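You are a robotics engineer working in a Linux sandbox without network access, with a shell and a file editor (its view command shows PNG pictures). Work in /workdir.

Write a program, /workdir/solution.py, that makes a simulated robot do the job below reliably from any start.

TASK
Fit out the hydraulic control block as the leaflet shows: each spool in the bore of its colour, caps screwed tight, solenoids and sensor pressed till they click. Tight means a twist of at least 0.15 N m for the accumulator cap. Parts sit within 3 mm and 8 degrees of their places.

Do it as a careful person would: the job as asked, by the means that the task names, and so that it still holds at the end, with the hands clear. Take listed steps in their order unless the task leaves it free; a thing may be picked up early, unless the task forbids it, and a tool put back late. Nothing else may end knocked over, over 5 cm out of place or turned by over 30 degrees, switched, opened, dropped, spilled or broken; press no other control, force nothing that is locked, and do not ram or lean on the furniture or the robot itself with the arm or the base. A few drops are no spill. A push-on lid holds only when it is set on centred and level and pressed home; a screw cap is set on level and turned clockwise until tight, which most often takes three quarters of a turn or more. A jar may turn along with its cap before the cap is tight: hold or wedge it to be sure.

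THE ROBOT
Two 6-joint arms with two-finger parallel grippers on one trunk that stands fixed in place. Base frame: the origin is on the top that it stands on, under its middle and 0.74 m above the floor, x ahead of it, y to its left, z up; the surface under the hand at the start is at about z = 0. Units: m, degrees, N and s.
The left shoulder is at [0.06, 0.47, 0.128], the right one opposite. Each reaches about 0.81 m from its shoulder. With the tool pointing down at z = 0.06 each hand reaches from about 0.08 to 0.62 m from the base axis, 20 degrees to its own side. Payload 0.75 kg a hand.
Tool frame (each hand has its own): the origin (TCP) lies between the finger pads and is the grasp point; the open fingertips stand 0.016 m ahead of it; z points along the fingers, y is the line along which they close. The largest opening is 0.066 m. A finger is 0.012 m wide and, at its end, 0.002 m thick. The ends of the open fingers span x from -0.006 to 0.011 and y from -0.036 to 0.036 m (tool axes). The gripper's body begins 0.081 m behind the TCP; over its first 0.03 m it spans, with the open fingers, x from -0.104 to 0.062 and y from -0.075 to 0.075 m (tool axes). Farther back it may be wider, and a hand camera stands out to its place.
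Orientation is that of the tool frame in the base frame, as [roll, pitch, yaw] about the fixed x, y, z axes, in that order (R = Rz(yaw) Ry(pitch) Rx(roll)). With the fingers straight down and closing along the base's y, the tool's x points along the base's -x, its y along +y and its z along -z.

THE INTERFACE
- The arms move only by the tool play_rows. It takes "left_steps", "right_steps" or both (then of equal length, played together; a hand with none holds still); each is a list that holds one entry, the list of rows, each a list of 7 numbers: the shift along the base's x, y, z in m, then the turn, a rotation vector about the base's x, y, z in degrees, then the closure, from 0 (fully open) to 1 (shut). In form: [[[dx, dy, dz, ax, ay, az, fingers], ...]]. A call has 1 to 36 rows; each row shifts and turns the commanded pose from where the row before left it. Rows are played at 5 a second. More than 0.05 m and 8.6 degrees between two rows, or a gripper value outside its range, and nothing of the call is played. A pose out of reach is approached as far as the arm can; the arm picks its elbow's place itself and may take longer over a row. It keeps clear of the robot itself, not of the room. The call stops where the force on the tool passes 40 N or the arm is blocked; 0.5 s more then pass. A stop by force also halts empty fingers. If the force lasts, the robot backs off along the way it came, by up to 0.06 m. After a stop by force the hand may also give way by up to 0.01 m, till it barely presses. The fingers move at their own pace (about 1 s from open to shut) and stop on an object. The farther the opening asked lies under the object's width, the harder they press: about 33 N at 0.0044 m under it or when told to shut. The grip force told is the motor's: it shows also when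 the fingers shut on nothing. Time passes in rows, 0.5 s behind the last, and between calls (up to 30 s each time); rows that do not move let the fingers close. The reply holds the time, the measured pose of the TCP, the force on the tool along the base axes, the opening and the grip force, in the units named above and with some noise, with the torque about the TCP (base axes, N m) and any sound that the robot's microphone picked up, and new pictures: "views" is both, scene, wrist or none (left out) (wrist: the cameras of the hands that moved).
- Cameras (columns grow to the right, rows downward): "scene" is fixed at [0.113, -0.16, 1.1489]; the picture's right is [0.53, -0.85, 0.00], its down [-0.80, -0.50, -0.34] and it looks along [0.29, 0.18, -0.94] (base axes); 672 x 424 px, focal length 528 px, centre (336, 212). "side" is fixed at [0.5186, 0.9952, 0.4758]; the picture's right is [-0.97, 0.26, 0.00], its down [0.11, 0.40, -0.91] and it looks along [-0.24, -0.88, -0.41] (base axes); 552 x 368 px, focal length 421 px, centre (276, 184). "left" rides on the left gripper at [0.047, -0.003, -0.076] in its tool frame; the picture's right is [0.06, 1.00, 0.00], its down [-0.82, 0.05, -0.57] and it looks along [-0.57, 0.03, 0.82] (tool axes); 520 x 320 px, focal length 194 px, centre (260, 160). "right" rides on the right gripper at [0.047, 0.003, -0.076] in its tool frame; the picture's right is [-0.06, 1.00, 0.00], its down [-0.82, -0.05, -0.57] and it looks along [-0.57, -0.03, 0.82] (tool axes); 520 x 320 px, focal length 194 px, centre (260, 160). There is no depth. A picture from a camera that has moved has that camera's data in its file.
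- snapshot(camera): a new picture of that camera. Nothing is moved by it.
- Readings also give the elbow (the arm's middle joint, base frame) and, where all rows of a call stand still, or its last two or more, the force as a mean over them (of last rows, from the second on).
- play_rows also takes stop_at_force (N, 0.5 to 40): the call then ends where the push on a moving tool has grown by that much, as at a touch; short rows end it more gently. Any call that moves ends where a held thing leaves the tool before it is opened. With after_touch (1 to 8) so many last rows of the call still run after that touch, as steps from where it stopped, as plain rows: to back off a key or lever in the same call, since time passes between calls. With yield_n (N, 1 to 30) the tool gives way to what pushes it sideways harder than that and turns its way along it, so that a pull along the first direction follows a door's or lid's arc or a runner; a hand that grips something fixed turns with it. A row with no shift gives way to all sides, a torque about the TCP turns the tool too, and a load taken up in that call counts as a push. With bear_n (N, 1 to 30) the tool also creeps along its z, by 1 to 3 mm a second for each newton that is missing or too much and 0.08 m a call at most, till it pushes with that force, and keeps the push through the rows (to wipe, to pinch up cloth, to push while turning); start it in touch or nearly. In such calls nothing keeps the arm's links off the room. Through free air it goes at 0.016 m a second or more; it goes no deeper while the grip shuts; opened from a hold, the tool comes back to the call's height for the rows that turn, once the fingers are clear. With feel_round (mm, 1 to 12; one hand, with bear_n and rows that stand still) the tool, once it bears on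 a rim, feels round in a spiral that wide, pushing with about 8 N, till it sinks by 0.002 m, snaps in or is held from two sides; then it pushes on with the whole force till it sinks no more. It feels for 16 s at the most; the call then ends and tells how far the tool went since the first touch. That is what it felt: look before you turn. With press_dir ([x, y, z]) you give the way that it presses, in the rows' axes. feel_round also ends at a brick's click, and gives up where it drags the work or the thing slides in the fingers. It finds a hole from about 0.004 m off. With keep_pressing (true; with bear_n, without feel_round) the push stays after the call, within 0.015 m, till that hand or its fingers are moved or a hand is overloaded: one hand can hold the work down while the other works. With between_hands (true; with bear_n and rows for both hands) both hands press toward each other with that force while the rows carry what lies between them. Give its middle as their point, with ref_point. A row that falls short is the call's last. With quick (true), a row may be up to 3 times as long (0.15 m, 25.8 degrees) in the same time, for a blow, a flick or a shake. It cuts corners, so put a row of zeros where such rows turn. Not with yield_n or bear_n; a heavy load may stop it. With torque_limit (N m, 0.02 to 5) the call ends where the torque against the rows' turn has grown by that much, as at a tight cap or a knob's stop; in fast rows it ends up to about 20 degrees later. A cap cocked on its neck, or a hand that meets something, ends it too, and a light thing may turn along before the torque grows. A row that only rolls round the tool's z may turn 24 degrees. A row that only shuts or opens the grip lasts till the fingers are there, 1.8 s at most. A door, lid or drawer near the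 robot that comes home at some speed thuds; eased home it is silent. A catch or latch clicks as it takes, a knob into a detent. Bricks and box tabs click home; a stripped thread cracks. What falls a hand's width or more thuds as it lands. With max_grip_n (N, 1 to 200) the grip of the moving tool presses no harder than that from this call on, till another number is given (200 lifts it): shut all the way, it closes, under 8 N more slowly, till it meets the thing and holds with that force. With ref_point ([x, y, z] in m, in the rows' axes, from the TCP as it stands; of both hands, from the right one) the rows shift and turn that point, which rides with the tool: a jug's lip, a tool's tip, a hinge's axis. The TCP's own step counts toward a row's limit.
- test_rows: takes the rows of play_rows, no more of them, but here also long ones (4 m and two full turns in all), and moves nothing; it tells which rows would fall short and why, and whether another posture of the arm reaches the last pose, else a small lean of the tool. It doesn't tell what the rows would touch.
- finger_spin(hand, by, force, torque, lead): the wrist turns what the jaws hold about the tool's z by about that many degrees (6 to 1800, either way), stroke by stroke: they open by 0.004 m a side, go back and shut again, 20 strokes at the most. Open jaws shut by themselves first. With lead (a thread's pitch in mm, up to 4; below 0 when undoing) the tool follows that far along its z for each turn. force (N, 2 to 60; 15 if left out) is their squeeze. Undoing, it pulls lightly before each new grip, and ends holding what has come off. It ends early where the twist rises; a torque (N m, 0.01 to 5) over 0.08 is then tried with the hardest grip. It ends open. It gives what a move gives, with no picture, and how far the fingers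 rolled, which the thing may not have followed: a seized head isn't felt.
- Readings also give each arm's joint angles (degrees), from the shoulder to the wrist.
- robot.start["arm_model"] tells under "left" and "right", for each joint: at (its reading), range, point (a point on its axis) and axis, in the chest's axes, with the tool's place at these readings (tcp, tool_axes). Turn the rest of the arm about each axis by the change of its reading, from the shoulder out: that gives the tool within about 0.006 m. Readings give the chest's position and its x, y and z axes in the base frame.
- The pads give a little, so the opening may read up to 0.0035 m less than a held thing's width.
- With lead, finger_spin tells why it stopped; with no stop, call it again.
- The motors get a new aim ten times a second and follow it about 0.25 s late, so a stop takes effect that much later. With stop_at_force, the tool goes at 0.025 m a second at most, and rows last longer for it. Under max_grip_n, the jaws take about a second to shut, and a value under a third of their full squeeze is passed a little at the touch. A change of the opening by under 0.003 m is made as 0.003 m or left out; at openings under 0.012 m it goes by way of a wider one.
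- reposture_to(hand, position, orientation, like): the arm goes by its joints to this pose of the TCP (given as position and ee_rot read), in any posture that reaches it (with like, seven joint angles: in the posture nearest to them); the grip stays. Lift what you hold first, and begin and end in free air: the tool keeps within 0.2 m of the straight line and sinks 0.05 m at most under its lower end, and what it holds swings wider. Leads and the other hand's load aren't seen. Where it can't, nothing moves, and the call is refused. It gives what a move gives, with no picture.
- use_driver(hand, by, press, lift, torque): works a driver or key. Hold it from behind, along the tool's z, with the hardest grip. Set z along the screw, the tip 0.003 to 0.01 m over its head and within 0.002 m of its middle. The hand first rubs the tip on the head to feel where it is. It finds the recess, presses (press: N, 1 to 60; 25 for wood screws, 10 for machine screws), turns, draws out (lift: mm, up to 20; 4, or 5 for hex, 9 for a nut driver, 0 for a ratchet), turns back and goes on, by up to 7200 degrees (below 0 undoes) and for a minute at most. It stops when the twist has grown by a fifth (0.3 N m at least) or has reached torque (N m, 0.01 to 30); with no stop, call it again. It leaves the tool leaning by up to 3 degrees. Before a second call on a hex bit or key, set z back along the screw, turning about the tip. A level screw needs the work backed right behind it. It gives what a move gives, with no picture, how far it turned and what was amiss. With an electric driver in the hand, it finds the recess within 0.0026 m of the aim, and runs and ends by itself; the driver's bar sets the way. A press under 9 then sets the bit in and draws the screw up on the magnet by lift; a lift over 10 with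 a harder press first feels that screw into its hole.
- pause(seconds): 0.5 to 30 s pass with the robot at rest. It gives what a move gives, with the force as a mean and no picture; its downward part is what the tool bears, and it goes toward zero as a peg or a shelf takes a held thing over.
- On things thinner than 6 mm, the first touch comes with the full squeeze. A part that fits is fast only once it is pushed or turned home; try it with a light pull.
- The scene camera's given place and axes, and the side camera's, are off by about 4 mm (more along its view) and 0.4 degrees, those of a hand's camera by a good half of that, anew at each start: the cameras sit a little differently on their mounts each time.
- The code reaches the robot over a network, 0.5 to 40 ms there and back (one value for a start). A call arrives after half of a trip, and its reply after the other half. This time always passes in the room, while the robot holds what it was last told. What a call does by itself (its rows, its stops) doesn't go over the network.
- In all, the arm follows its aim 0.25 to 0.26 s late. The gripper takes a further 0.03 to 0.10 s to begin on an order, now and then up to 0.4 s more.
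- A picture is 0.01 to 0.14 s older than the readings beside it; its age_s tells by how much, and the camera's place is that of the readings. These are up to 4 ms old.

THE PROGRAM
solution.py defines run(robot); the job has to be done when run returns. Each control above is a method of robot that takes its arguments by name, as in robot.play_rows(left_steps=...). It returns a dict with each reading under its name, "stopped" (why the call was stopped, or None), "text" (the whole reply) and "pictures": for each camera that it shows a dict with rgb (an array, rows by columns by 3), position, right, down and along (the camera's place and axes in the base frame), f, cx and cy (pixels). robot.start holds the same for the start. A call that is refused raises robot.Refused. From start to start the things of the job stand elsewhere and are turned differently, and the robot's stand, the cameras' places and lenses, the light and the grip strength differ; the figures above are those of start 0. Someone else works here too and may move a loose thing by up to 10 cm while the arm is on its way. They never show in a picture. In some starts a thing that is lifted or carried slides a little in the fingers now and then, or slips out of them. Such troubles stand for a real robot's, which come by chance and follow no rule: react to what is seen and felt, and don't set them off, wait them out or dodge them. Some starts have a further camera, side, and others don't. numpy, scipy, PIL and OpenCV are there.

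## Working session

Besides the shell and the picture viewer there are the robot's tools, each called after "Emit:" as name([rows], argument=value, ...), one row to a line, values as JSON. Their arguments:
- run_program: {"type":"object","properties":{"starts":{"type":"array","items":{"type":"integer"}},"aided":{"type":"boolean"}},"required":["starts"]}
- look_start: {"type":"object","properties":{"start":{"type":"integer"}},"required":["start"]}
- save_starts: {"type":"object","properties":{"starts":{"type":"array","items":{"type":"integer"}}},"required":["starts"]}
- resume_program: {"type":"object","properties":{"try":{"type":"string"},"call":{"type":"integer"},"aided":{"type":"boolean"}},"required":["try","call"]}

Start 0 reads:
time_s: 0.0
left_position: [0.3061, 0.179, 0.2473]
left_ee_rot: [179.5, -0.3, -180.0]
left_ft_force: [0.1, -0.2, -0.4]
left_ft_torque: [0.0, 0.01, 0.0]
left_finger_gap: 0.0659
left_grasp_force: 0.1
left_joint angles: [49.8, 4.8, 0.0, 80.4, -0.1, 95.5, 49.7]
left_elbow: [0.1142, 0.4051, 0.4221]
right_position: [0.3249, -0.1404, 0.2468]
right_ee_rot: [-179.6, -0.5, -179.9]
right_ft_force: [0.0, -0.6, 0.0]
right_ft_torque: [-0.03, 0.03, 0.0]
right_finger_gap: 0.0659
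right_grasp_force: 0.1
right_joint angles: [51.1, 13.5, 0.0, 68.7, 0.2, 98.5, 51.0]
right_elbow: [0.14, -0.3701, 0.406]
chest position: [-0.0001, -0.0003, 0.1281]
chest axes: [[1.0, 0.0, 0.0], [0.0, 1.0, 0.0], [0.0, 0.0, 1.0]]
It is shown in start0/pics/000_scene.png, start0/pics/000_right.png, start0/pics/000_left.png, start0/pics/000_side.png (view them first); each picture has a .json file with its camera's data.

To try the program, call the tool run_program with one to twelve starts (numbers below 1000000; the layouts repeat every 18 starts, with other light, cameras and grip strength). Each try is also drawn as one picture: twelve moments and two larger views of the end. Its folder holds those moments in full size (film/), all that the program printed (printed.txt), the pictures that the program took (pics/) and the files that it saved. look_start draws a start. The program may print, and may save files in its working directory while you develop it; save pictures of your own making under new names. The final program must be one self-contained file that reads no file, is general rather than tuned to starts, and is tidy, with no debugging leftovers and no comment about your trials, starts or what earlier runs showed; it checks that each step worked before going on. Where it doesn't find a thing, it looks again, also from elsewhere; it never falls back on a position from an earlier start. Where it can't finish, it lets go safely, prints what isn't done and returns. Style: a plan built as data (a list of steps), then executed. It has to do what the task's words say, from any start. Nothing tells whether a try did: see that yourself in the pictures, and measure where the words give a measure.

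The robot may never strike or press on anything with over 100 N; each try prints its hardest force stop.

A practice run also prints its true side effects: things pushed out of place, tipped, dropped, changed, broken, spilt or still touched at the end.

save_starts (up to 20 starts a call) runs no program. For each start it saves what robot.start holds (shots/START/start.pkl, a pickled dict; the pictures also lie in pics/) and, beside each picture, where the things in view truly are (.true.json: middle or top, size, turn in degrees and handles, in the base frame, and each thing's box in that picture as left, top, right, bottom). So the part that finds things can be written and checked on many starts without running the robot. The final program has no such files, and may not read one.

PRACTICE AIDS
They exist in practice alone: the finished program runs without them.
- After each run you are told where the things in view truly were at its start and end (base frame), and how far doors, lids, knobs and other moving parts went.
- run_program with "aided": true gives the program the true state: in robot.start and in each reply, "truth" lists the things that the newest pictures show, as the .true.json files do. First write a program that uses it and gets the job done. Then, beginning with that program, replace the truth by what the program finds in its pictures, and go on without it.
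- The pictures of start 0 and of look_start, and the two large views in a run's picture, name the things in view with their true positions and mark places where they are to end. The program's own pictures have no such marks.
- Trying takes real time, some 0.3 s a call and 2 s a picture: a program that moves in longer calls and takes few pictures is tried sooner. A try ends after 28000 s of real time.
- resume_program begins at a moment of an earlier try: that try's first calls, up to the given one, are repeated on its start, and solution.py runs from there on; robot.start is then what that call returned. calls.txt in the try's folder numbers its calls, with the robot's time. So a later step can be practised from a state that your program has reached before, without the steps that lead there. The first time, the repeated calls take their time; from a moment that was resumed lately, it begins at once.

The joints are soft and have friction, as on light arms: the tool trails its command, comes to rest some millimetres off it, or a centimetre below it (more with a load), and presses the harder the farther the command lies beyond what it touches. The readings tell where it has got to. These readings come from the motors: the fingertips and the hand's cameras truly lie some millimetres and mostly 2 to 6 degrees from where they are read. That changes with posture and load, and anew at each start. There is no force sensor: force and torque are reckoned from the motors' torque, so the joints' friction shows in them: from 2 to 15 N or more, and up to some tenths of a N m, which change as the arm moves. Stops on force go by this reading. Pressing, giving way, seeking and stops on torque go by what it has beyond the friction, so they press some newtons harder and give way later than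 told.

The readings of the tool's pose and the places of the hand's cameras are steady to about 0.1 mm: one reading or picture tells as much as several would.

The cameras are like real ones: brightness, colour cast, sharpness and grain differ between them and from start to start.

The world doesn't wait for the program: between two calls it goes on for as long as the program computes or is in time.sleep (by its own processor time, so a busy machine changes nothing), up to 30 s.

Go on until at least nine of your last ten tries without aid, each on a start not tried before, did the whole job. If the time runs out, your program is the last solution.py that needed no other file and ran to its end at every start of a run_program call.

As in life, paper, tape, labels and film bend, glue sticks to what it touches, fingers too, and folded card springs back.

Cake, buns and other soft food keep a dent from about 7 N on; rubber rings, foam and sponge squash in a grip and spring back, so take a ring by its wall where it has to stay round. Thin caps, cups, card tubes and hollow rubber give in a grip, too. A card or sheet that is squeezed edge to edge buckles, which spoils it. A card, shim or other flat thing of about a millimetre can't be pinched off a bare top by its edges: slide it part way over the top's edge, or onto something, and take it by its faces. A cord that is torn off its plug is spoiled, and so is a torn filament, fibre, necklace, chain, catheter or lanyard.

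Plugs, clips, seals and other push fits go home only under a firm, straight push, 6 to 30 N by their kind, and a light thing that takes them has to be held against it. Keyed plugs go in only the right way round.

```bash
cd /workdir; ls -laR . | head -50; for f in start0/pics/*.json; do echo $f; cat $f; echo; done; nproc; free -g; python3 -V
```

```text
.:
total 16
drwxr-xr-x  4 agent agent 4096 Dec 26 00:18 .
drwxr-xr-x 22 root  root  4096 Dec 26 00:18 ..
drwxr-xr-x  2 agent agent 4096 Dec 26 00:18 pics
drwxr-xr-x  3 agent agent 4096 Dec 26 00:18 start0

./pics:
total 8
drwxr-xr-x 2 agent agent 4096 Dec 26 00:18 .
drwxr-xr-x 4 agent agent 4096 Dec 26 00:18 ..

./start0:
total 12
drwxr-xr-x 3 agent agent 4096 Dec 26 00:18 .
drwxr-xr-x 4 agent agent 4096 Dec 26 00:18 ..
drwxr-xr-x 2 agent agent 4096 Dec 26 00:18 pics

./start0/pics:
total 1252
drwxr-xr-x 2 agent agent   4096 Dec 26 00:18 .
drwxr-xr-x 3 agent agent   4096 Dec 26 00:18 ..
-rw-r--r-- 1 agent agent    198 Jan  1  1970 000_left.json
-rw-r--r-- 1 agent agent 248463 Jan  1  1970 000_left.png
-rw-r--r-- 1 agent agent    200 Jan  1  1970 000_right.json
-rw-r--r-- 1 agent agent 236470 Jan  1  1970 000_right.png
-rw-r--r-- 1 agent agent    195 Jan  1  1970 000_scene.json
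-rw-r--r-- 1 agent agent 436676 Jan  1  1970 000_scene.png
-rw-r--r-- 1 agent agent    195 Jan  1  1970 000_side.json
-rw-r--r-- 1 agent agent 330374 Jan  1  1970 000_side.png
start0/pics/000_left.json
{"position": [0.2599, 0.1747, 0.3232], "right": [-0.0592, 0.9982, 0.0087], "down": [0.8193, 0.0436, 0.5717], "along": [0.5703, 0.0409, -0.8204], "f": 194.3, "cx": 260.0, "cy": 160.0, "age_s": 0.014}
start0/pics/000_right.json
{"position": [0.2783, -0.1384, 0.3222], "right": [0.0585, 0.9983, -0.0087], "down": [0.8211, -0.0433, 0.5691], "along": [0.5677, -0.0405, -0.8223], "f": 194.3, "cx": 260.0, "cy": 160.0, "age_s": 0.02}
start0/pics/000_scene.json
{"position": [0.113, -0.16, 1.1489], "right": [0.5289, -0.8487, 0.0], "down": [-0.7973, -0.4968, -0.3428], "along": [0.291, 0.1813, -0.9394], "f": 527.6, "cx": 336.0, "cy": 212.0, "age_s": 0.032}
start0/pics/000_side.json
{"position": [0.5186, 0.9952, 0.4758], "right": [-0.966, 0.2584, 0.0], "down": [0.1066, 0.3986, -0.9109], "along": [-0.2354, -0.88, -0.4126], "f": 421.2, "cx": 276.0, "cy": 184.0, "age_s": 0.026}
2
               total        used        free      shared  buff/cache   available
Mem:               3           0           3           0           0           3
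Swap:              0           0           0
Python 3.13.15
```

View /workdir/start0/pics/000_scene.png

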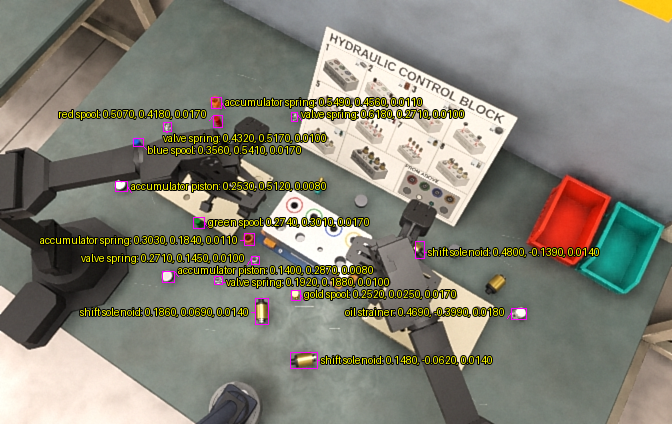

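View /workdir/start0/pics/000_right.png

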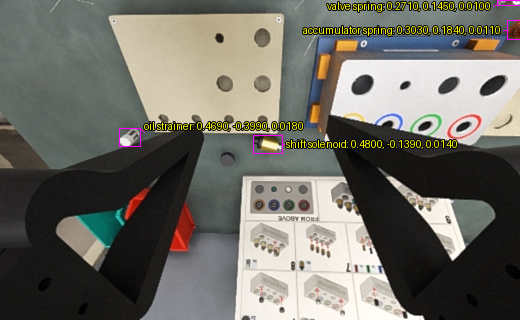

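View /workdir/start0/pics/000_left.png

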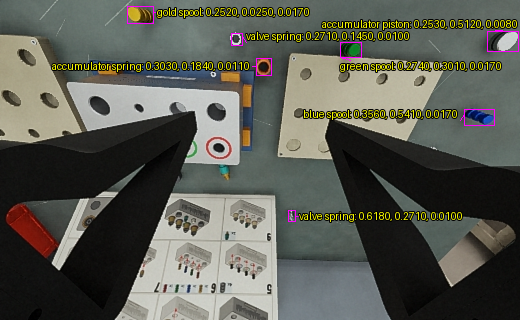

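View /workdir/start0/pics/000_side.png

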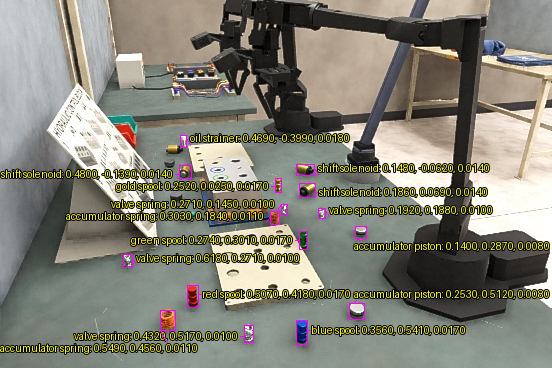

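Emit:
save_starts(starts=[0,1,2,3,4,5,6,7,8,9,10,11,12,13,14,15,16,17])

```text
shots/0: start.pkl, pics/000_scene.true.json, pics/000_right.true.json, pics/000_left.true.json, pics/000_side.true.json
shots/1: start.pkl, pics/000_scene.true.json, pics/000_right.true.json, pics/000_left.true.json, pics/000_side.true.json
shots/2: start.pkl, pics/000_scene.true.json, pics/000_right.true.json, pics/000_left.true.json, pics/000_side.true.json
shots/3: start.pkl, pics/000_scene.true.json, pics/000_right.true.json, pics/000_left.true.json, pics/000_side.true.json
shots/4: start.pkl, pics/000_scene.true.json, pics/000_right.true.json, pics/000_left.true.json, pics/000_side.true.json
shots/5: start.pkl, pics/000_scene.true.json, pics/000_right.true.json, pics/000_left.true.json, pics/000_side.true.json
shots/6: start.pkl, pics/000_scene.true.json, pics/000_right.true.json, pics/000_left.true.json, pics/000_side.true.json
shots/7: start.pkl, pics/000_scene.true.json, pics/000_right.true.json, pics/000_left.true.json, pics/000_side.true.json
shots/8: start.pkl, pics/000_scene.true.json, pics/000_right.true.json, pics/000_left.true.json, pics/000_side.true.json
shots/9: start.pkl, pics/000_scene.true.json, pics/000_right.true.json, pics/000_left.true.json, pics/000_side.true.json
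shots/10: start.pkl, pics/000_scene.true.json, pics/000_right.true.json, pics/000_left.true.json, pics/000_side.true.json
shots/11: start.pkl, pics/000_scene.true.json, pics/000_right.true.json, pics/000_left.true.json, pics/000_side.true.json
shots/12: start.pkl, pics/000_scene.true.json, pics/000_right.true.json, pics/000_left.true.json, pics/000_side.true.json
shots/13: start.pkl, pics/000_scene.true.json, pics/000_right.true.json, pics/000_left.true.json, pics/000_side.true.json
shots/14: start.pkl, pics/000_scene.true.json, pics/000_right.true.json, pics/000_left.true.json, pics/000_side.true.json
shots/15: start.pkl, pics/000_scene.true.json, pics/000_right.true.json, pics/000_left.true.json, pics/000_side.true.json
shots/16: start.pkl, pics/000_scene.true.json, pics/000_right.true.json, pics/000_left.true.json, pics/000_side.true.json
shots/17: start.pkl, pics/000_scene.true.json, pics/000_right.true.json, pics/000_left.true.json, pics/000_side.true.json
```

```bash
cd /workdir; ls shots/0 shots/0/pics; cat shots/0/pics/000_scene.true.json; python3 -c "
import pickle
d=pickle.load(open('shots/0/start.pkl','rb'))
for k,v in d.items():
    if k=='pictures':
        for c,p in v.items(): print(c,{a:(b if a!='rgb' else b.shape) for a,b in p.items()})
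    else: print(k,v)
"; pip list 2>/dev/null
```

```text
shots/0:
pics
start.pkl

shots/0/pics:
000_left.json
000_left.png
000_left.true.json
000_right.json
000_right.png
000_right.true.json
000_scene.json
000_scene.png
000_scene.true.json
000_side.json
000_side.png
000_side.true.json
{"time_s": 0.0, "things": [{"name": "valve spring", "centre": [0.432, 0.517, 0.01], "size": [0.014, 0.014, 0.02], "yaw": 69.0, "tilt": 0, "foot_top_z": [0.0, 0.02], "box": [163, 122, 171, 131]}, {"name": "red spool", "centre": [0.507, 0.418, 0.017], "size": [0.015, 0.015, 0.034], "yaw": -40.0, "tilt": 0, "foot_top_z": [0.0, 0.034], "box": [213, 115, 222, 127]}, {"name": "valve spring", "centre": [0.618, 0.271, 0.01], "size": [0.014, 0.014, 0.02], "yaw": -29.0, "tilt": 0, "foot_top_z": [0.0, 0.02], "box": [291, 112, 297, 121]}, {"name": "green spool", "centre": [0.274, 0.301, 0.017], "size": [0.015, 0.015, 0.034], "yaw": 58.0, "tilt": 0, "foot_top_z": [0.0, 0.034], "box": [193, 217, 204, 228]}, {"name": "valve spring", "centre": [0.192, 0.188, 0.01], "size": [0.014, 0.014, 0.02], "yaw": -171.0, "tilt": 0, "foot_top_z": [0.0, 0.02], "box": [214, 276, 222, 284]}, {"name": "blue spool", "centre": [0.356, 0.541, 0.017], "size": [0.015, 0.015, 0.034], "yaw": 148.0, "tilt": 0, "foot_top_z": [0.0, 0.034], "box": [133, 138, 143, 146]}, {"name": "valve spring", "centre": [0.271, 0.145, 0.01], "size": [0.014, 0.014, 0.02], "yaw": 42.0, "tilt": 0, "foot_top_z": [0.0, 0.02], "box": [251, 256, 259, 264]}, {"name": "gold spool", "centre": [0.252, 0.025, 0.017], "size": [0.015, 0.015, 0.034], "yaw": -82.0, "tilt": 0, "foot_top_z": [0.0, 0.034], "box": [291, 290, 300, 300]}, {"name": "accumulator spring", "centre": [0.303, 0.184, 0.011], "size": [0.02, 0.02, 0.022], "yaw": 165.0, "tilt": 0, "foot_top_z": [0.0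, 0.022], "box": [244, 233, 254, 245]}, {"name": "accumulator piston", "centre": [0.14, 0.287, 0.008], "size": [0.023, 0.023, 0.016], "yaw": 96.0, "tilt": 0, "foot_top_z": [0.0, 0.016], "box": [162, 271, 174, 282]}, {"name": "accumulator spring", "centre": [0.549, 0.456, 0.011], "size": [0.02, 0.02, 0.022], "yaw": 24.0, "tilt": 0, "foot_top_z": [0.0, 0.022], "box": [211, 97, 221, 108]}, {"name": "accumulator piston", "centre": [0.253, 0.512, 0.008], "size": [0.023, 0.023, 0.016], "yaw": -50.0, "tilt": 0, "foot_top_z": [0.0, 0.016], "box": [115, 181, 127, 191]}, {"name": "oil strainer", "centre": [0.469, -0.399, 0.018], "size": [0.019, 0.019, 0.036], "yaw": 177.0, "tilt": 0, "foot_top_z": [0.0, 0.036], "box": [511, 308, 526, 319]}, {"name": "shift solenoid", "centre": [0.186, 0.069, 0.014], "size": [0.028, 0.028, 0.053], "yaw": 36.0, "tilt": 90, "foot_top_z": [0.0, 0.028], "box": [255, 298, 268, 324]}, {"name": "shift solenoid", "centre": [0.148, -0.062, 0.014], "size": [0.028, 0.028, 0.053], "yaw": 132.0, "tilt": 90, "foot_top_z": [0.0, 0.028], "box": [290, 352, 317, 368]}, {"name": "shift solenoid", "centre": [0.48, -0.139, 0.014], "size": [0.028, 0.028, 0.053], "yaw": -106.0, "tilt": 90, "foot_top_z": [0.0, 0.028], "box": [415, 241, 424, 258]}]}stopped None
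text time_s: 0.0
left_position: [0.3061, 0.179, 0.2473]
left_ee_rot: [179.5, -0.3, -180.0]
left_ft_force: [0.1, -0.2, -0.4]
left_ft_torque: [0.0, 0.01, 0.0]
left_finger_gap: 0.0659
left_grasp_force: 0.1
left_joint angles: [49.8, 4.8, 0.0, 80.4, -0.1, 95.5, 49.7]
left_elbow: [0.1142, 0.4051, 0.4221]
right_position: [0.3249, -0.1404, 0.2468]
right_ee_rot: [-179.6, -0.5, -179.9]
right_ft_force: [0.0, -0.6, 0.0]
right_ft_torque: [-0.03, 0.03, 0.0]
right_finger_gap: 0.0659
right_grasp_force: 0.1
right_joint angles: [51.1, 13.5, 0.0, 68.7, 0.2, 98.5, 51.0]
right_elbow: [0.14, -0.3701, 0.406]
chest position: [-0.0001, -0.0003, 0.1281]
chest axes: [[1.0, 0.0, 0.0], [0.0, 1.0, 0.0], [0.0, 0.0, 1.0]]
time_s 0.0
left_position [0.3061, 0.179, 0.2473]
left_ee_rot [179.5, -0.3, -180.0]
left_ft_force [0.1, -0.2, -0.4]
left_ft_torque [0.0, 0.01, 0.0]
left_finger_gap 0.0659
left_grasp_force 0.1
left_joint angles [49.8, 4.8, 0.0, 80.4, -0.1, 95.5, 49.7]
left_elbow [0.1142, 0.4051, 0.4221]
right_position [0.3249, -0.1404, 0.2468]
right_ee_rot [-179.6, -0.5, -179.9]
right_ft_force [0.0, -0.6, 0.0]
right_ft_torque [-0.03, 0.03, 0.0]
right_finger_gap 0.0659
right_grasp_force 0.1
right_joint angles [51.1, 13.5, 0.0, 68.7, 0.2, 98.5, 51.0]
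right_elbow [0.14, -0.3701, 0.406]
chest position [-0.0001, -0.0003, 0.1281]
chest axes [[1.0, 0.0, 0.0], [0.0, 1.0, 0.0], [0.0, 0.0, 1.0]]
scene {'position': array([ 0.113 , -0.16  ,  1.1489]), 'right': array([ 0.5289, -0.8487,  0.    ]), 'down': array([-0.7973, -0.4968, -0.3428]), 'along': array([ 0.291 ,  0.1813, -0.9394]), 'f': 527.6, 'cx': 336.0, 'cy': 212.0, 'age_s': 0.032, 'rgb': (424, 672, 3)}
right {'position': array([ 0.2783, -0.1384,  0.3222]), 'right': array([ 0.0585,  0.9983, -0.0087]), 'down': array([ 0.8211, -0.0433,  0.5691]), 'along': array([ 0.5677, -0.0405, -0.8223]), 'f': 194.3, 'cx': 260.0, 'cy': 160.0, 'age_s': 0.02, 'rgb': (320, 520, 3)}
left {'position': array([0.2599, 0.1747, 0.3232]), 'right': array([-0.0592,  0.9982,  0.0087]), 'down': array([0.8193, 0.0436, 0.5717]), 'along': array([ 0.5703,  0.0409, -0.8204]), 'f': 194.3, 'cx': 260.0, 'cy': 160.0, 'age_s': 0.014, 'rgb': (320, 520, 3)}
side {'position': array([0.5186, 0.9952, 0.4758]), 'right': array([-0.966 ,  0.2584,  0.    ]), 'down': array([ 0.1066,  0.3986, -0.9109]), 'along': array([-0.2354, -0.88  , -0.4126]), 'f': 421.2, 'cx': 276.0, 'cy': 184.0, 'age_s': 0.026, 'rgb': (368, 552, 3)}
arm_model {'left': {'at': [49.82, 4.8, 0.0, 80.4, -0.06, 95.46, 49.74], 'range': [[-175.0, 175.0], [-104.0, 70.0], [0.0, 0.0], [2.0, 178.0], [-175.0, 175.0], [-105.0, 126.0], [-175.0, 175.0]], 'point': [[0.06, 0.47, -0.048], [0.06, 0.47, 0.0], [0.06, 0.47, 0.0], [0.1145, 0.4055, 0.294], [0.2431, 0.2532, 0.3107], [0.3074, 0.1771, 0.3191], [0.3067, 0.1781, 0.2143]], 'axis': [[0.0, 0.0, -1.0], [0.764, 0.6452, 0.0], [0.0, 0.0, 0.0], [0.764, 0.6452, 0.0], [-0.643, 0.7613, -0.0836], [0.7639, 0.6453, 0.001], [0.0068, -0.0095, 0.9999]], 'slides': [False, False, False, False, False, False, False], 'tcp': [0.3061, 0.179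, 0.1193], 'tool_axes': [[-1.0, 0.0004, 0.006], [0.0004, 1.0, 0.0095], [-0.006, 0.0095, -0.9999]]}, 'right': {'at': [51.13, 13.49, 0.0, 68.69, 0.19, 98.48, 51.04], 'range': [[-175.0, 175.0], [-104.0, 70.0], [0.0, 0.0], [2.0, 178.0], [-175.0, 175.0], [-105.0, 126.0], [-175.0, 175.0]], 'point': [[0.06, -0.47, -0.048], [0.06, -0.47, 0.0], [0.06, -0.47, 0.0], [0.1403, -0.3704, 0.2779], [0.2646, -0.2162, 0.3051], [0.3268, -0.139, 0.3187], [0.3257, -0.1398, 0.2139]], 'axis': [[0.0, 0.0, 1.0], [-0.7786, 0.6276, 0.0], [0.0, 0.0, 0.0], [-0.7786, 0.6276, 0.0], [0.6217, 0.7713, 0.136], [-0.7789, 0.6272, 0.0033], [-0.0099, -0.0069, -0.9999]], 'slides': [False, False, False, False, False, False, False], 'tcp': [0.3249, -0.1404, 0.1189], 'tool_axes': [[-1.0, -0.0012, 0.0091], [-0.0013, 1.0, -0.0069], [-0.0091, -0.0069, -0.9999]]}}
```

View /workdir/shots/0/pics/000_scene.png

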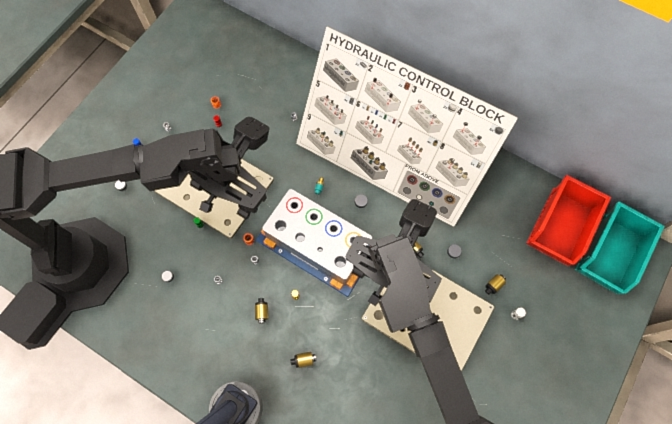

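```bash
cd /workdir; python3 -c "
import json,glob
for s in range(18):
    seen={}
    for f in sorted(glob.glob(f'shots/{s}/pics/*.true.json')):
        d=json.load(open(f))
        for t in d['things']:
            seen[(t['name'],tuple(t.get('centre',t.get('top',[]))))]=t
    print('== start',s,len(seen))
    if s<4:
      for k,t in sorted(seen.items()):
        print({a:b for a,b in t.items() if a!='box'})
"; python3 -c "
import numpy, scipy, PIL, cv2; print(numpy.__version__, scipy.__version__, PIL.__version__, cv2.__version__)"; python3 -m pip list 2>/dev/null; which gcc g++
```

```text
== start 0 16
{'name': 'accumulator piston', 'centre': [0.14, 0.287, 0.008], 'size': [0.023, 0.023, 0.016], 'yaw': 96.0, 'tilt': 0, 'foot_top_z': [0.0, 0.016]}
{'name': 'accumulator piston', 'centre': [0.253, 0.512, 0.008], 'size': [0.023, 0.023, 0.016], 'yaw': -50.0, 'tilt': 0, 'foot_top_z': [0.0, 0.016]}
{'name': 'accumulator spring', 'centre': [0.303, 0.184, 0.011], 'size': [0.02, 0.02, 0.022], 'yaw': 165.0, 'tilt': 0, 'foot_top_z': [0.0, 0.022]}
{'name': 'accumulator spring', 'centre': [0.549, 0.456, 0.011], 'size': [0.02, 0.02, 0.022], 'yaw': 24.0, 'tilt': 0, 'foot_top_z': [0.0, 0.022]}
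{'name': 'blue spool', 'centre': [0.356, 0.541, 0.017], 'size': [0.015, 0.015, 0.034], 'yaw': 148.0, 'tilt': 0, 'foot_top_z': [0.0, 0.034]}
{'name': 'gold spool', 'centre': [0.252, 0.025, 0.017], 'size': [0.015, 0.015, 0.034], 'yaw': -82.0, 'tilt': 0, 'foot_top_z': [0.0, 0.034]}
{'name': 'green spool', 'centre': [0.274, 0.301, 0.017], 'size': [0.015, 0.015, 0.034], 'yaw': 58.0, 'tilt': 0, 'foot_top_z': [0.0, 0.034]}
{'name': 'oil strainer', 'centre': [0.469, -0.399, 0.018], 'size': [0.019, 0.019, 0.036], 'yaw': 177.0, 'tilt': 0, 'foot_top_z': [0.0, 0.036]}
{'name': 'red spool', 'centre': [0.507, 0.418, 0.017], 'size': [0.015, 0.015, 0.034], 'yaw': -40.0, 'tilt': 0, 'foot_top_z': [0.0, 0.034]}
{'name': 'shift solenoid', 'centre': [0.148, -0.062, 0.014], 'size': [0.028, 0.028, 0.053], 'yaw': 132.0, 'tilt': 90, 'foot_top_z': [0.0, 0.028]}
{'name': 'shift solenoid', 'centre': [0.186, 0.069, 0.014], 'size': [0.028, 0.028, 0.053], 'yaw': 36.0, 'tilt': 90, 'foot_top_z': [0.0, 0.028]}
{'name': 'shift solenoid', 'centre': [0.48, -0.139, 0.014], 'size': [0.028, 0.028, 0.053], 'yaw': -106.0, 'tilt': 90, 'foot_top_z': [0.0, 0.028]}
{'name': 'valve spring', 'centre': [0.192, 0.188, 0.01], 'size': [0.014, 0.014, 0.02], 'yaw': -171.0, 'tilt': 0, 'foot_top_z': [0.0, 0.02]}
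{'name': 'valve spring', 'centre': [0.271, 0.145, 0.01], 'size': [0.014, 0.014, 0.02], 'yaw': 42.0, 'tilt': 0, 'foot_top_z': [0.0, 0.02]}
{'name': 'valve spring', 'centre': [0.432, 0.517, 0.01], 'size': [0.014, 0.014, 0.02], 'yaw': 69.0, 'tilt': 0, 'foot_top_z': [0.0, 0.02]}
{'name': 'valve spring', 'centre': [0.618, 0.271, 0.01], 'size': [0.014, 0.014, 0.02], 'yaw': -29.0, 'tilt': 0, 'foot_top_z': [0.0, 0.02]}
== start 1 16
{'name': 'accumulator piston', 'centre': [0.139, 0.269, 0.008], 'size': [0.023, 0.023, 0.016], 'yaw': -99.0, 'tilt': 0, 'foot_top_z': [0.0, 0.016]}
{'name': 'accumulator piston', 'centre': [0.34, 0.138, 0.008], 'size': [0.023, 0.023, 0.016], 'yaw': 166.0, 'tilt': 0, 'foot_top_z': [0.0, 0.016]}
{'name': 'accumulator spring', 'centre': [0.229, 0.395, 0.011], 'size': [0.02, 0.02, 0.022], 'yaw': -60.0, 'tilt': 0, 'foot_top_z': [0.0, 0.022]}
{'name': 'accumulator spring', 'centre': [0.442, 0.137, 0.011], 'size': [0.02, 0.02, 0.022], 'yaw': -146.0, 'tilt': 0, 'foot_top_z': [0.0, 0.022]}
{'name': 'blue spool', 'centre': [0.248, 0.187, 0.017], 'size': [0.015, 0.015, 0.034], 'yaw': 101.0, 'tilt': 0, 'foot_top_z': [0.0, 0.034]}
{'name': 'gold spool', 'centre': [0.259, -0.029, 0.017], 'size': [0.015, 0.015, 0.034], 'yaw': 89.0, 'tilt': 0, 'foot_top_z': [0.0, 0.034]}
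{'name': 'green spool', 'centre': [0.362, 0.507, 0.017], 'size': [0.015, 0.015, 0.034], 'yaw': 33.0, 'tilt': 0, 'foot_top_z': [0.0, 0.034]}
{'name': 'oil strainer', 'centre': [0.512, -0.255, 0.018], 'size': [0.019, 0.019, 0.036], 'yaw': 34.0, 'tilt': 0, 'foot_top_z': [0.0, 0.036]}
{'name': 'red spool', 'centre': [0.511, -0.066, 0.017], 'size': [0.015, 0.015, 0.034], 'yaw': 86.0, 'tilt': 0, 'foot_top_z': [0.0, 0.034]}
{'name': 'shift solenoid', 'centre': [0.161, -0.105, 0.014], 'size': [0.028, 0.028, 0.053], 'yaw': 69.0, 'tilt': 90, 'foot_top_z': [0.0, 0.028]}
{'name': 'shift solenoid', 'centre': [0.224, 0.028, 0.014], 'size': [0.028, 0.028, 0.053], 'yaw': -106.0, 'tilt': 90, 'foot_top_z': [0.0, 0.028]}
{'name': 'shift solenoid', 'centre': [0.419, -0.467, 0.014], 'size': [0.028, 0.028, 0.053], 'yaw': -75.0, 'tilt': 90, 'foot_top_z': [0.0, 0.028]}
{'name': 'valve spring', 'centre': [0.199, 0.261, 0.01], 'size': [0.014, 0.014, 0.02], 'yaw': -90.0, 'tilt': 0, 'foot_top_z': [0.0, 0.02]}
{'name': 'valve spring', 'centre': [0.257, 0.132, 0.01], 'size': [0.014, 0.014, 0.02], 'yaw': 93.0, 'tilt': 0, 'foot_top_z': [0.0, 0.02]}
{'name': 'valve spring', 'centre': [0.524, 0.105, 0.01], 'size': [0.014, 0.014, 0.02], 'yaw': 14.0, 'tilt': 0, 'foot_top_z': [0.0, 0.02]}
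{'name': 'valve spring', 'centre': [0.594, 0.333, 0.01], 'size': [0.014, 0.014, 0.02], 'yaw': -86.0, 'tilt': 0, 'foot_top_z': [0.0, 0.02]}
== start 2 16
{'name': 'accumulator piston', 'centre': [0.146, -0.014, 0.008], 'size': [0.023, 0.023, 0.016], 'yaw': -143.0, 'tilt': 0, 'foot_top_z': [0.0, 0.016]}
{'name': 'accumulator piston', 'centre': [0.344, 0.1, 0.008], 'size': [0.023, 0.023, 0.016], 'yaw': -158.0, 'tilt': 0, 'foot_top_z': [0.0, 0.016]}
{'name': 'accumulator spring', 'centre': [0.119, 0.08, 0.011], 'size': [0.02, 0.02, 0.022], 'yaw': 29.0, 'tilt': 0, 'foot_top_z': [0.0, 0.022]}
{'name': 'accumulator spring', 'centre': [0.461, 0.172, 0.011], 'size': [0.02, 0.02, 0.022], 'yaw': 99.0, 'tilt': 0, 'foot_top_z': [0.0, 0.022]}
{'name': 'blue spool', 'centre': [0.229, -0.093, 0.017], 'size': [0.015, 0.015, 0.034], 'yaw': 138.0, 'tilt': 0, 'foot_top_z': [0.0, 0.034]}
{'name': 'gold spool', 'centre': [0.215, 0.089, 0.017], 'size': [0.015, 0.015, 0.034], 'yaw': 48.0, 'tilt': 0, 'foot_top_z': [0.0, 0.034]}
{'name': 'green spool', 'centre': [0.475, 0.052, 0.017], 'size': [0.015, 0.015, 0.034], 'yaw': 11.0, 'tilt': 0, 'foot_top_z': [0.0, 0.034]}
{'name': 'oil strainer', 'centre': [0.413, -0.204, 0.018], 'size': [0.019, 0.019, 0.036], 'yaw': 137.0, 'tilt': 0, 'foot_top_z': [0.0, 0.036]}
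{'name': 'red spool', 'centre': [0.43, -0.018, 0.017], 'size': [0.015, 0.015, 0.034], 'yaw': -68.0, 'tilt': 0, 'foot_top_z': [0.0, 0.034]}
{'name': 'shift solenoid', 'centre': [0.17, -0.193, 0.014], 'size': [0.028, 0.028, 0.053], 'yaw': -63.0, 'tilt': 90, 'foot_top_z': [0.0, 0.028]}
{'name': 'shift solenoid', 'centre': [0.356, -0.47, 0.014], 'size': [0.028, 0.028, 0.053], 'yaw': -108.0, 'tilt': 90, 'foot_top_z': [-0.003, 0.03]}
{'name': 'shift solenoid', 'centre': [0.452, -0.394, 0.014], 'size': [0.028, 0.028, 0.053], 'yaw': 62.0, 'tilt': 90, 'foot_top_z': [0.0, 0.028]}
{'name': 'shift solenoid', 'centre': [0.58, -0.22, 0.014], 'size': [0.028, 0.028, 0.053], 'yaw': -13.0, 'tilt': 90, 'foot_top_z': [0.0, 0.028]}
{'name': 'valve spring', 'centre': [0.076, 0.236, 0.01], 'size': [0.014, 0.014, 0.02], 'yaw': 123.0, 'tilt': 0, 'foot_top_z': [0.0, 0.02]}
{'name': 'valve spring', 'centre': [0.211, -0.036, 0.01], 'size': [0.014, 0.014, 0.02], 'yaw': 35.0, 'tilt': 0, 'foot_top_z': [0.0, 0.02]}
{'name': 'valve spring', 'centre': [0.474, 0.115, 0.01], 'size': [0.014, 0.014, 0.02], 'yaw': 150.0, 'tilt': 0, 'foot_top_z': [0.0, 0.02]}
== start 3 16
{'name': 'accumulator piston', 'centre': [0.191, 0.166, 0.008], 'size': [0.023, 0.023, 0.016], 'yaw': 30.0, 'tilt': 0, 'foot_top_z': [0.0, 0.016]}
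{'name': 'accumulator piston', 'centre': [0.255, 0.433, 0.008], 'size': [0.023, 0.023, 0.016], 'yaw': 25.0, 'tilt': 0, 'foot_top_z': [0.0, 0.016]}
{'name': 'accumulator spring', 'centre': [0.223, 0.316, 0.011], 'size': [0.02, 0.02, 0.022], 'yaw': 26.0, 'tilt': 0, 'foot_top_z': [0.0, 0.022]}
{'name': 'accumulator spring', 'centre': [0.491, 0.489, 0.011], 'size': [0.02, 0.02, 0.022], 'yaw': -114.0, 'tilt': 0, 'foot_top_z': [0.0, 0.022]}
{'name': 'blue spool', 'centre': [0.245, 0.165, 0.017], 'size': [0.015, 0.015, 0.034], 'yaw': 138.0, 'tilt': 0, 'foot_top_z': [0.0, 0.034]}
{'name': 'gold spool', 'centre': [0.521, 0.313, 0.017], 'size': [0.015, 0.015, 0.034], 'yaw': -64.0, 'tilt': 0, 'foot_top_z': [0.0, 0.034]}
{'name': 'green spool', 'centre': [0.272, 0.273, 0.017], 'size': [0.015, 0.015, 0.034], 'yaw': 162.0, 'tilt': 0, 'foot_top_z': [0.0, 0.034]}
{'name': 'oil strainer', 'centre': [0.505, 0.185, 0.018], 'size': [0.019, 0.019, 0.036], 'yaw': 68.0, 'tilt': 0, 'foot_top_z': [0.0, 0.036]}
{'name': 'red spool', 'centre': [0.527, 0.383, 0.017], 'size': [0.015, 0.015, 0.034], 'yaw': -179.0, 'tilt': 0, 'foot_top_z': [0.0, 0.034]}
{'name': 'shift solenoid', 'centre': [0.171, -0.093, 0.014], 'size': [0.028, 0.028, 0.053], 'yaw': 52.0, 'tilt': 90, 'foot_top_z': [0.0, 0.028]}
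{'name': 'shift solenoid', 'centre': [0.476, -0.219, 0.014], 'size': [0.028, 0.028, 0.053], 'yaw': 75.0, 'tilt': 90, 'foot_top_z': [0.0, 0.028]}
{'name': 'shift solenoid', 'centre': [0.497, 0.0, 0.014], 'size': [0.028, 0.028, 0.053], 'yaw': -117.0, 'tilt': 90, 'foot_top_z': [0.0, 0.028]}
{'name': 'valve spring', 'centre': [0.079, 0.278, 0.01], 'size': [0.014, 0.014, 0.02], 'yaw': 145.0, 'tilt': 0, 'foot_top_z': [0.0, 0.02]}
{'name': 'valve spring', 'centre': [0.176, 0.066, 0.01], 'size': [0.014, 0.014, 0.02], 'yaw': -119.0, 'tilt': 0, 'foot_top_z': [0.0, 0.02]}
{'name': 'valve spring', 'centre': [0.481, 0.224, 0.01], 'size': [0.014, 0.014, 0.02], 'yaw': -61.0, 'tilt': 0, 'foot_top_z': [0.0, 0.02]}
{'name': 'valve spring', 'centre': [0.482, 0.318, 0.01], 'size': [0.014, 0.014, 0.02], 'yaw': -109.0, 'tilt': 0, 'foot_top_z': [0.0, 0.02]}
== start 4 16
== start 5 16
== start 6 16
== start 7 16
== start 8 16
== start 9 16
== start 10 16
== start 11 16
== start 12 16
== start 13 16
== start 14 16
== start 15 16
== start 16 16
== start 17 16
2.3.5 1.16.1 12.3.0 4.12.0which: no gcc in (/usr/local/sbin:/usr/local/bin:/usr/sbin:/usr/bin:/sbin:/bin)
which: no g++ in (/usr/local/sbin:/usr/local/bin:/usr/sbin:/usr/bin:/sbin:/bin)
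```

```bash
cd /workdir; mkdir -p v; python3 -c "
from PIL import Image
for k in range(3):
    W=Image.new('RGB',(672*2,424*3))
    for i in range(6):
        s=k*6+i
        W.paste(Image.open(f'shots/{s}/pics/000_scene.png'),(672*(i%2),424*(i//2)))
    W.save(f'v/m{k}.png')
"
```

```text
(no output)
```

View /workdir/v/m0.png

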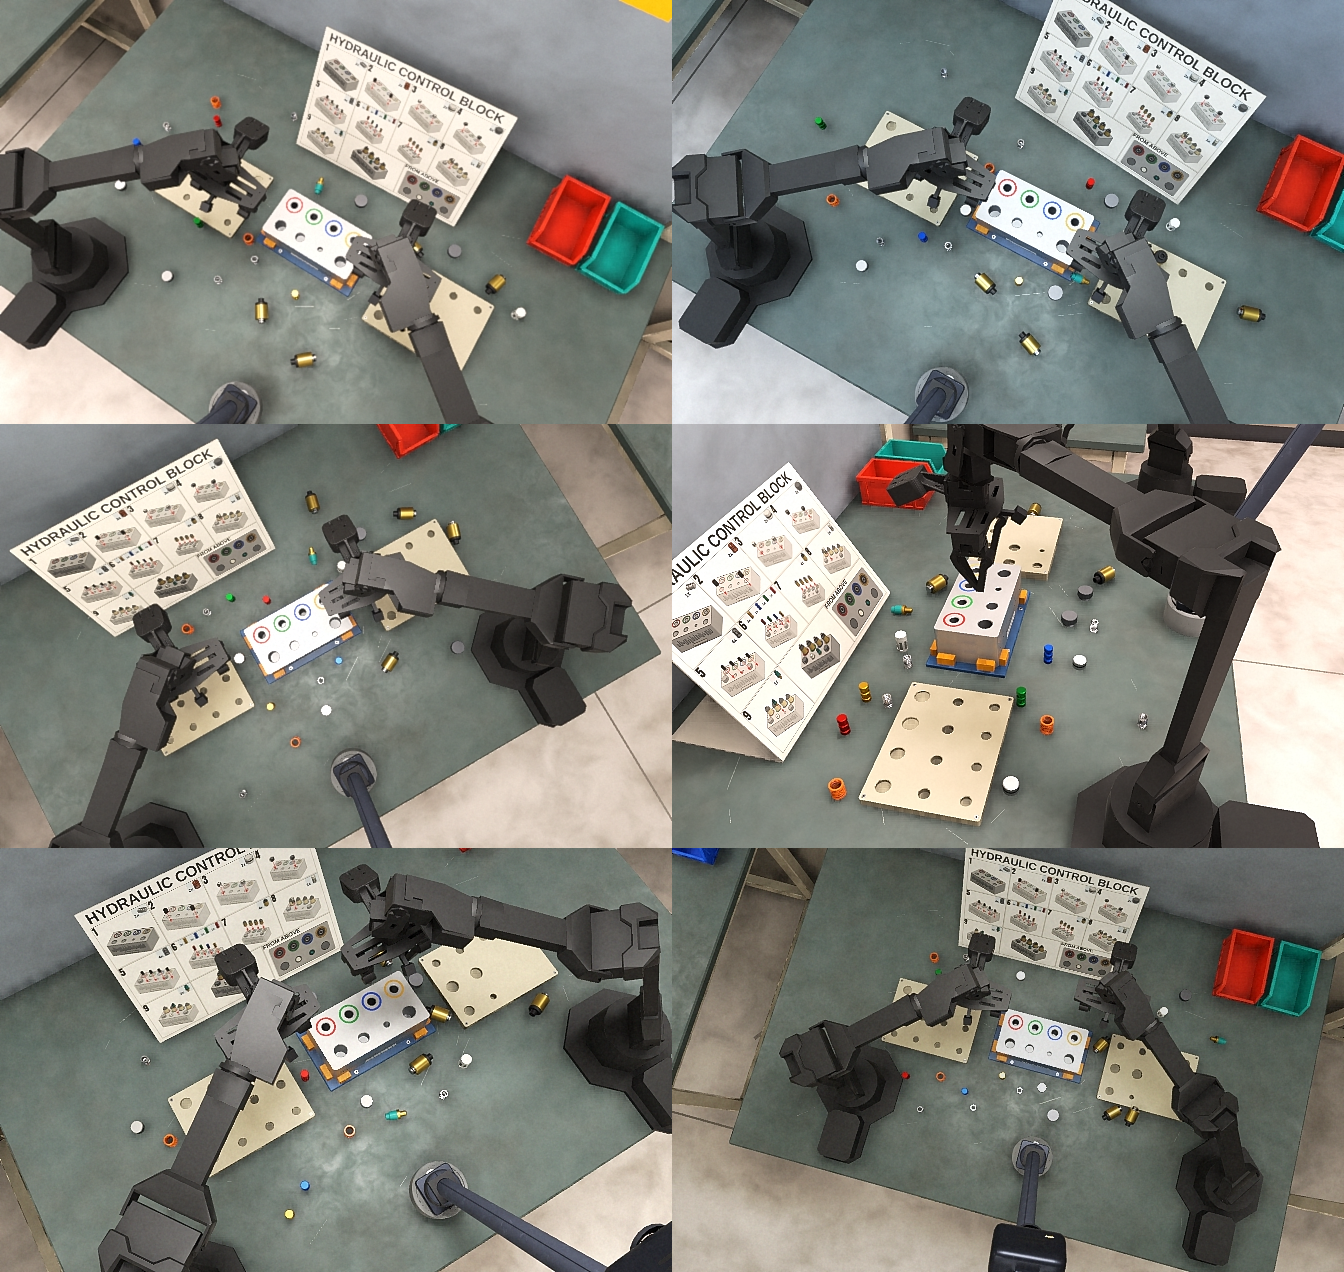

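View /workdir/v/m1.png

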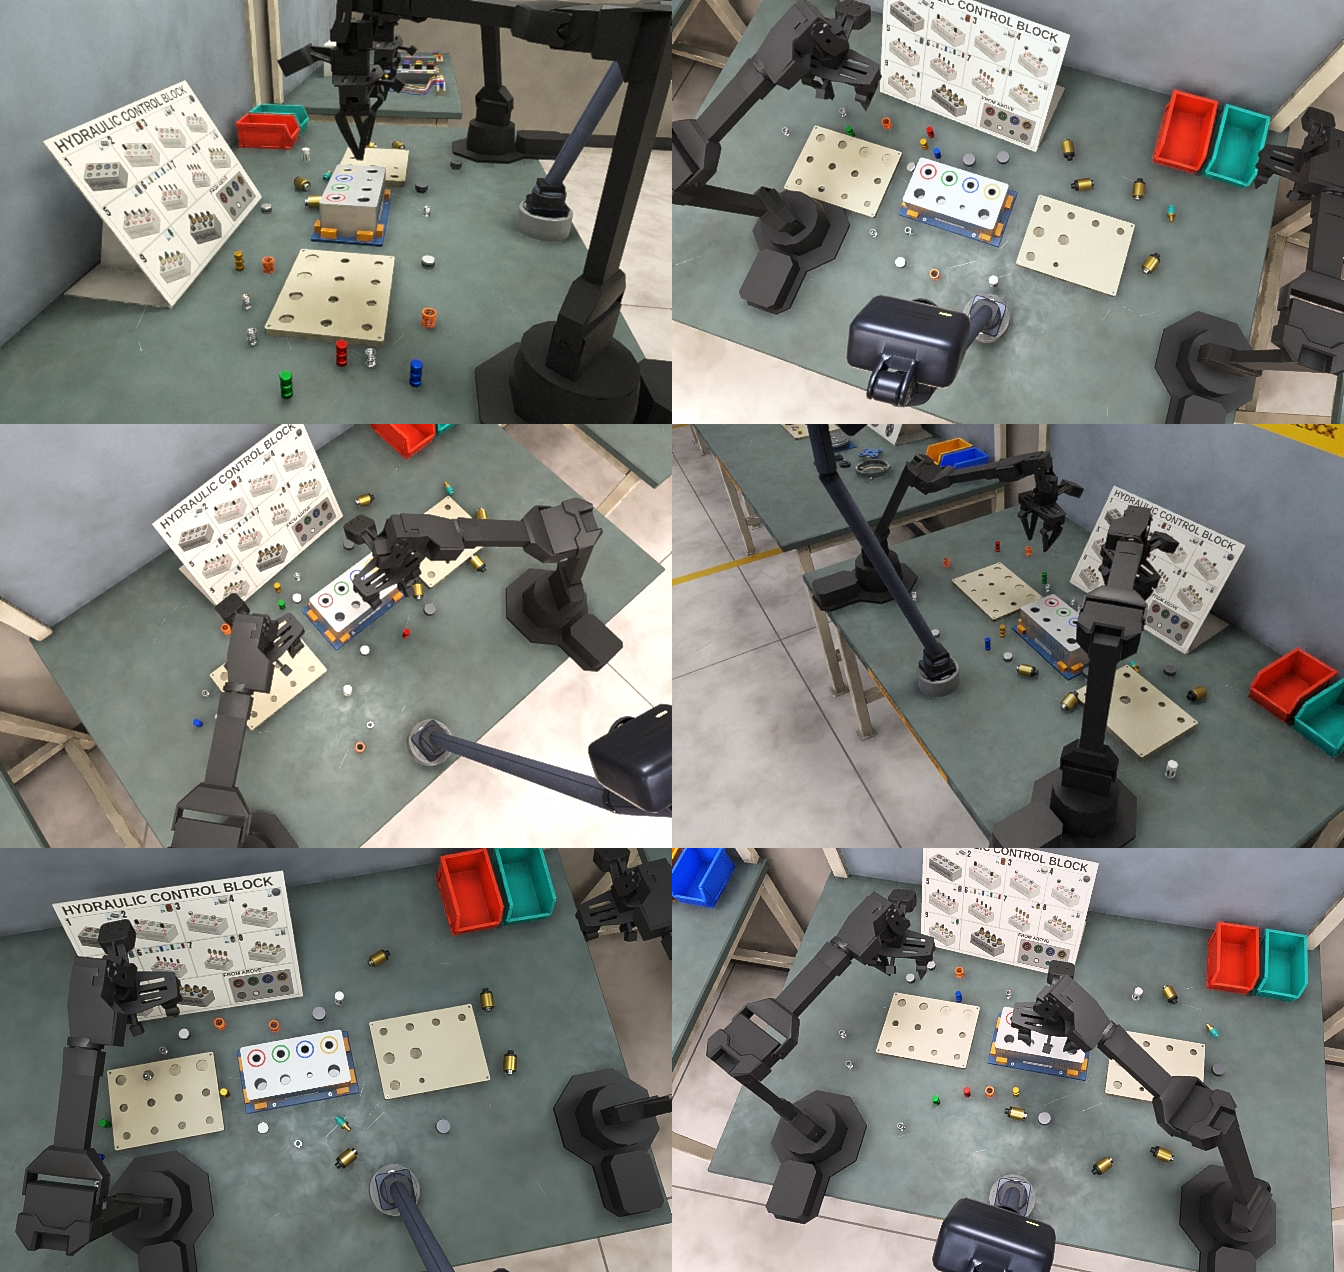

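View /workdir/v/m2.png

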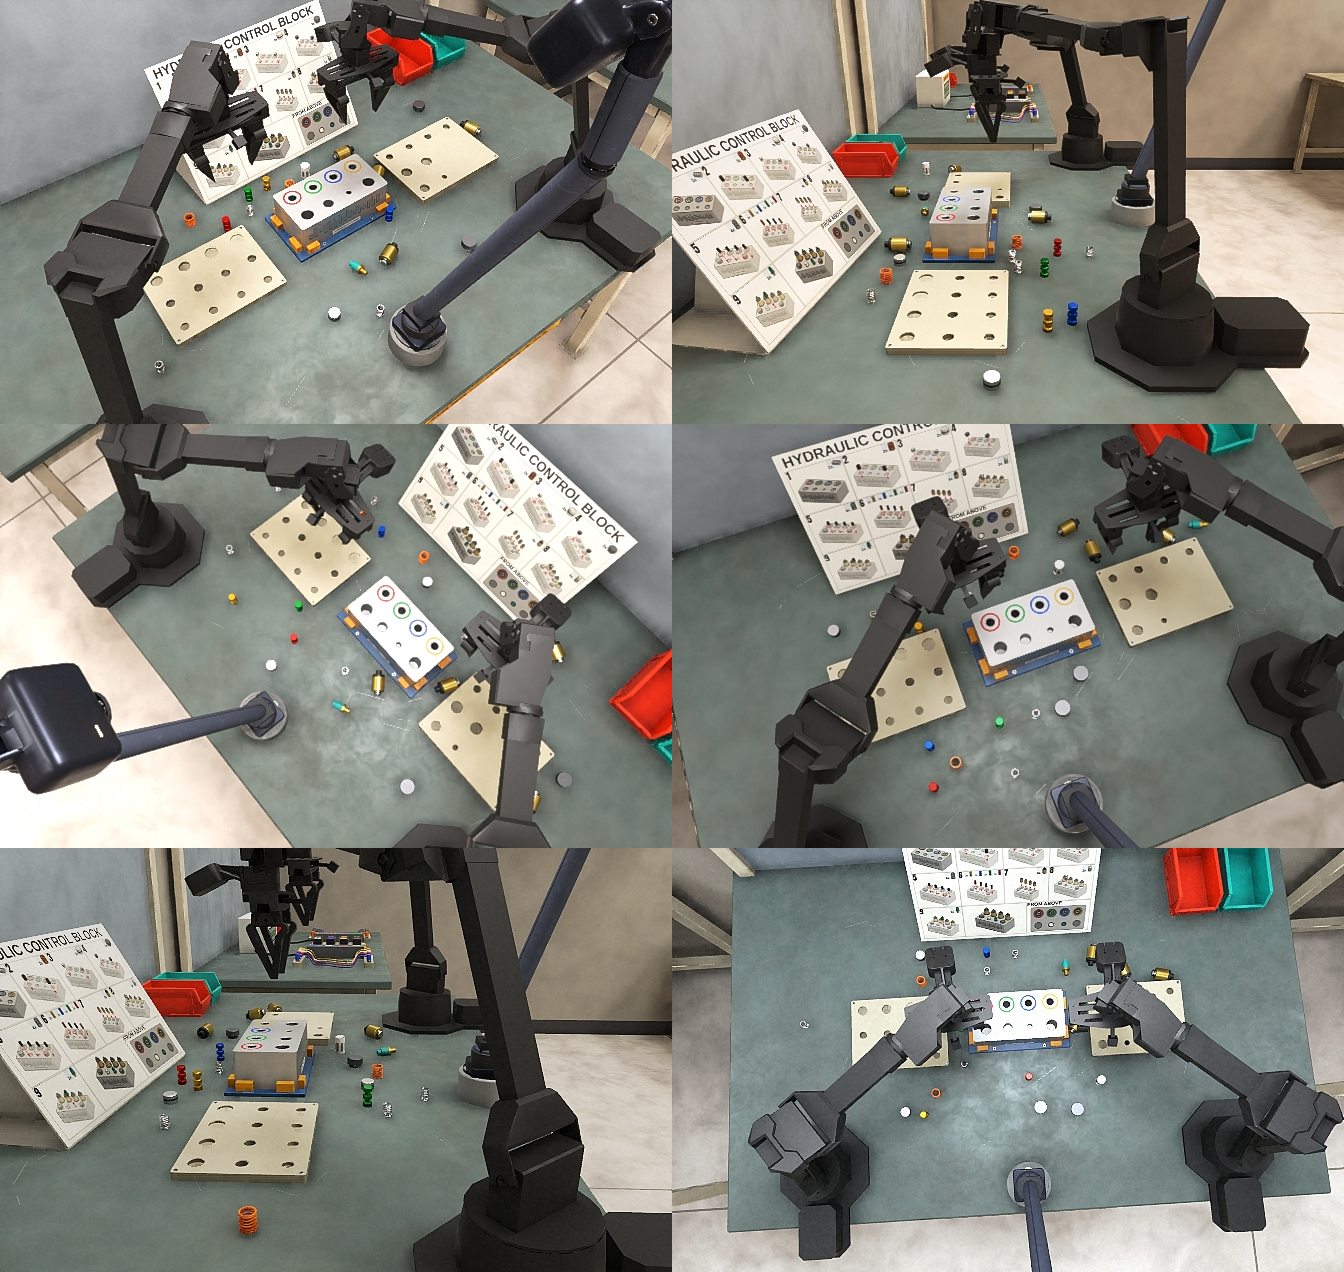

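```bash
cd /workdir; cat > util.py <<'E'
import numpy as np, json, pickle
from PIL import Image
def load(s): return pickle.load(open(f'/workdir/shots/{s}/start.pkl','rb'))
def ray(p,u,v):
    d=np.array(p['along'])+np.array(p['right'])*(u-p['cx'])/p['f']+np.array(p['down'])*(v-p['cy'])/p['f']
    return np.array(p['position']),d/np.linalg.norm(d)
def onz(p,u,v,z):
    o,d=ray(p,u,v); return o+d*(z-o[2])/d[2]
def tri(rs):
    A=np.zeros((3,3));b=np.zeros(3)
    for o,d in rs:
        M=np.eye(3)-np.outer(d,d);A+=M;b+=M@o
    return np.linalg.solve(A,b)
def proj(p,X):
    X=np.asarray(X)-np.array(p['position']);z=X@np.array(p['along'])
    return np.stack([p['cx']+p['f']*(X@np.array(p['right']))/z,p['cy']+p['f']*(X@np.array(p['down']))/z],-1)
E
python3 -c "
from util import *
d=load(0);s=d['pictures']['scene'];sd=d['pictures']['side']
print(onz(s,297,146,0),onz(s,455,225,0))
print(tri([ray(s,327,27),ray(sd,46,130)]),tri([ray(s,517,116),ray(sd,70,82)]),tri([ray(s,297,146),ray(sd,152,236)]))
print([onz(s,*q,0.06) for q in [(294,205),(314,216),(334,228),(353,240),(280,228),(300,239),(320,251),(340,263)]])
d=load(3)
Image.fromarray(d['pictures']['scene']['rgb'][30:350,0:240]).resize((960,1280),Image.LANCZOS).save('v/a.png')
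"
```

```text
[0.5636342  0.23237747 0.        ] [ 0.58651051 -0.18710908  0.        ]
[0.71607995 0.23781398 0.26739088] [ 0.73927204 -0.17931232  0.26840637] [0.56316948 0.22355899 0.02548026]
[array([0.41523195, 0.13754716, 0.06      ]), array([0.41689946, 0.0861273 , 0.06      ]), array([0.41660033, 0.03426857, 0.06      ]), array([ 0.41516615, -0.0149165 ,  0.06      ]), array([0.35453911, 0.13385518, 0.06      ]), array([0.35663387, 0.08326589, 0.06      ]), array([0.35682643, 0.03223358, 0.06      ]), array([ 0.3570159 , -0.01798048,  0.06      ])]
```

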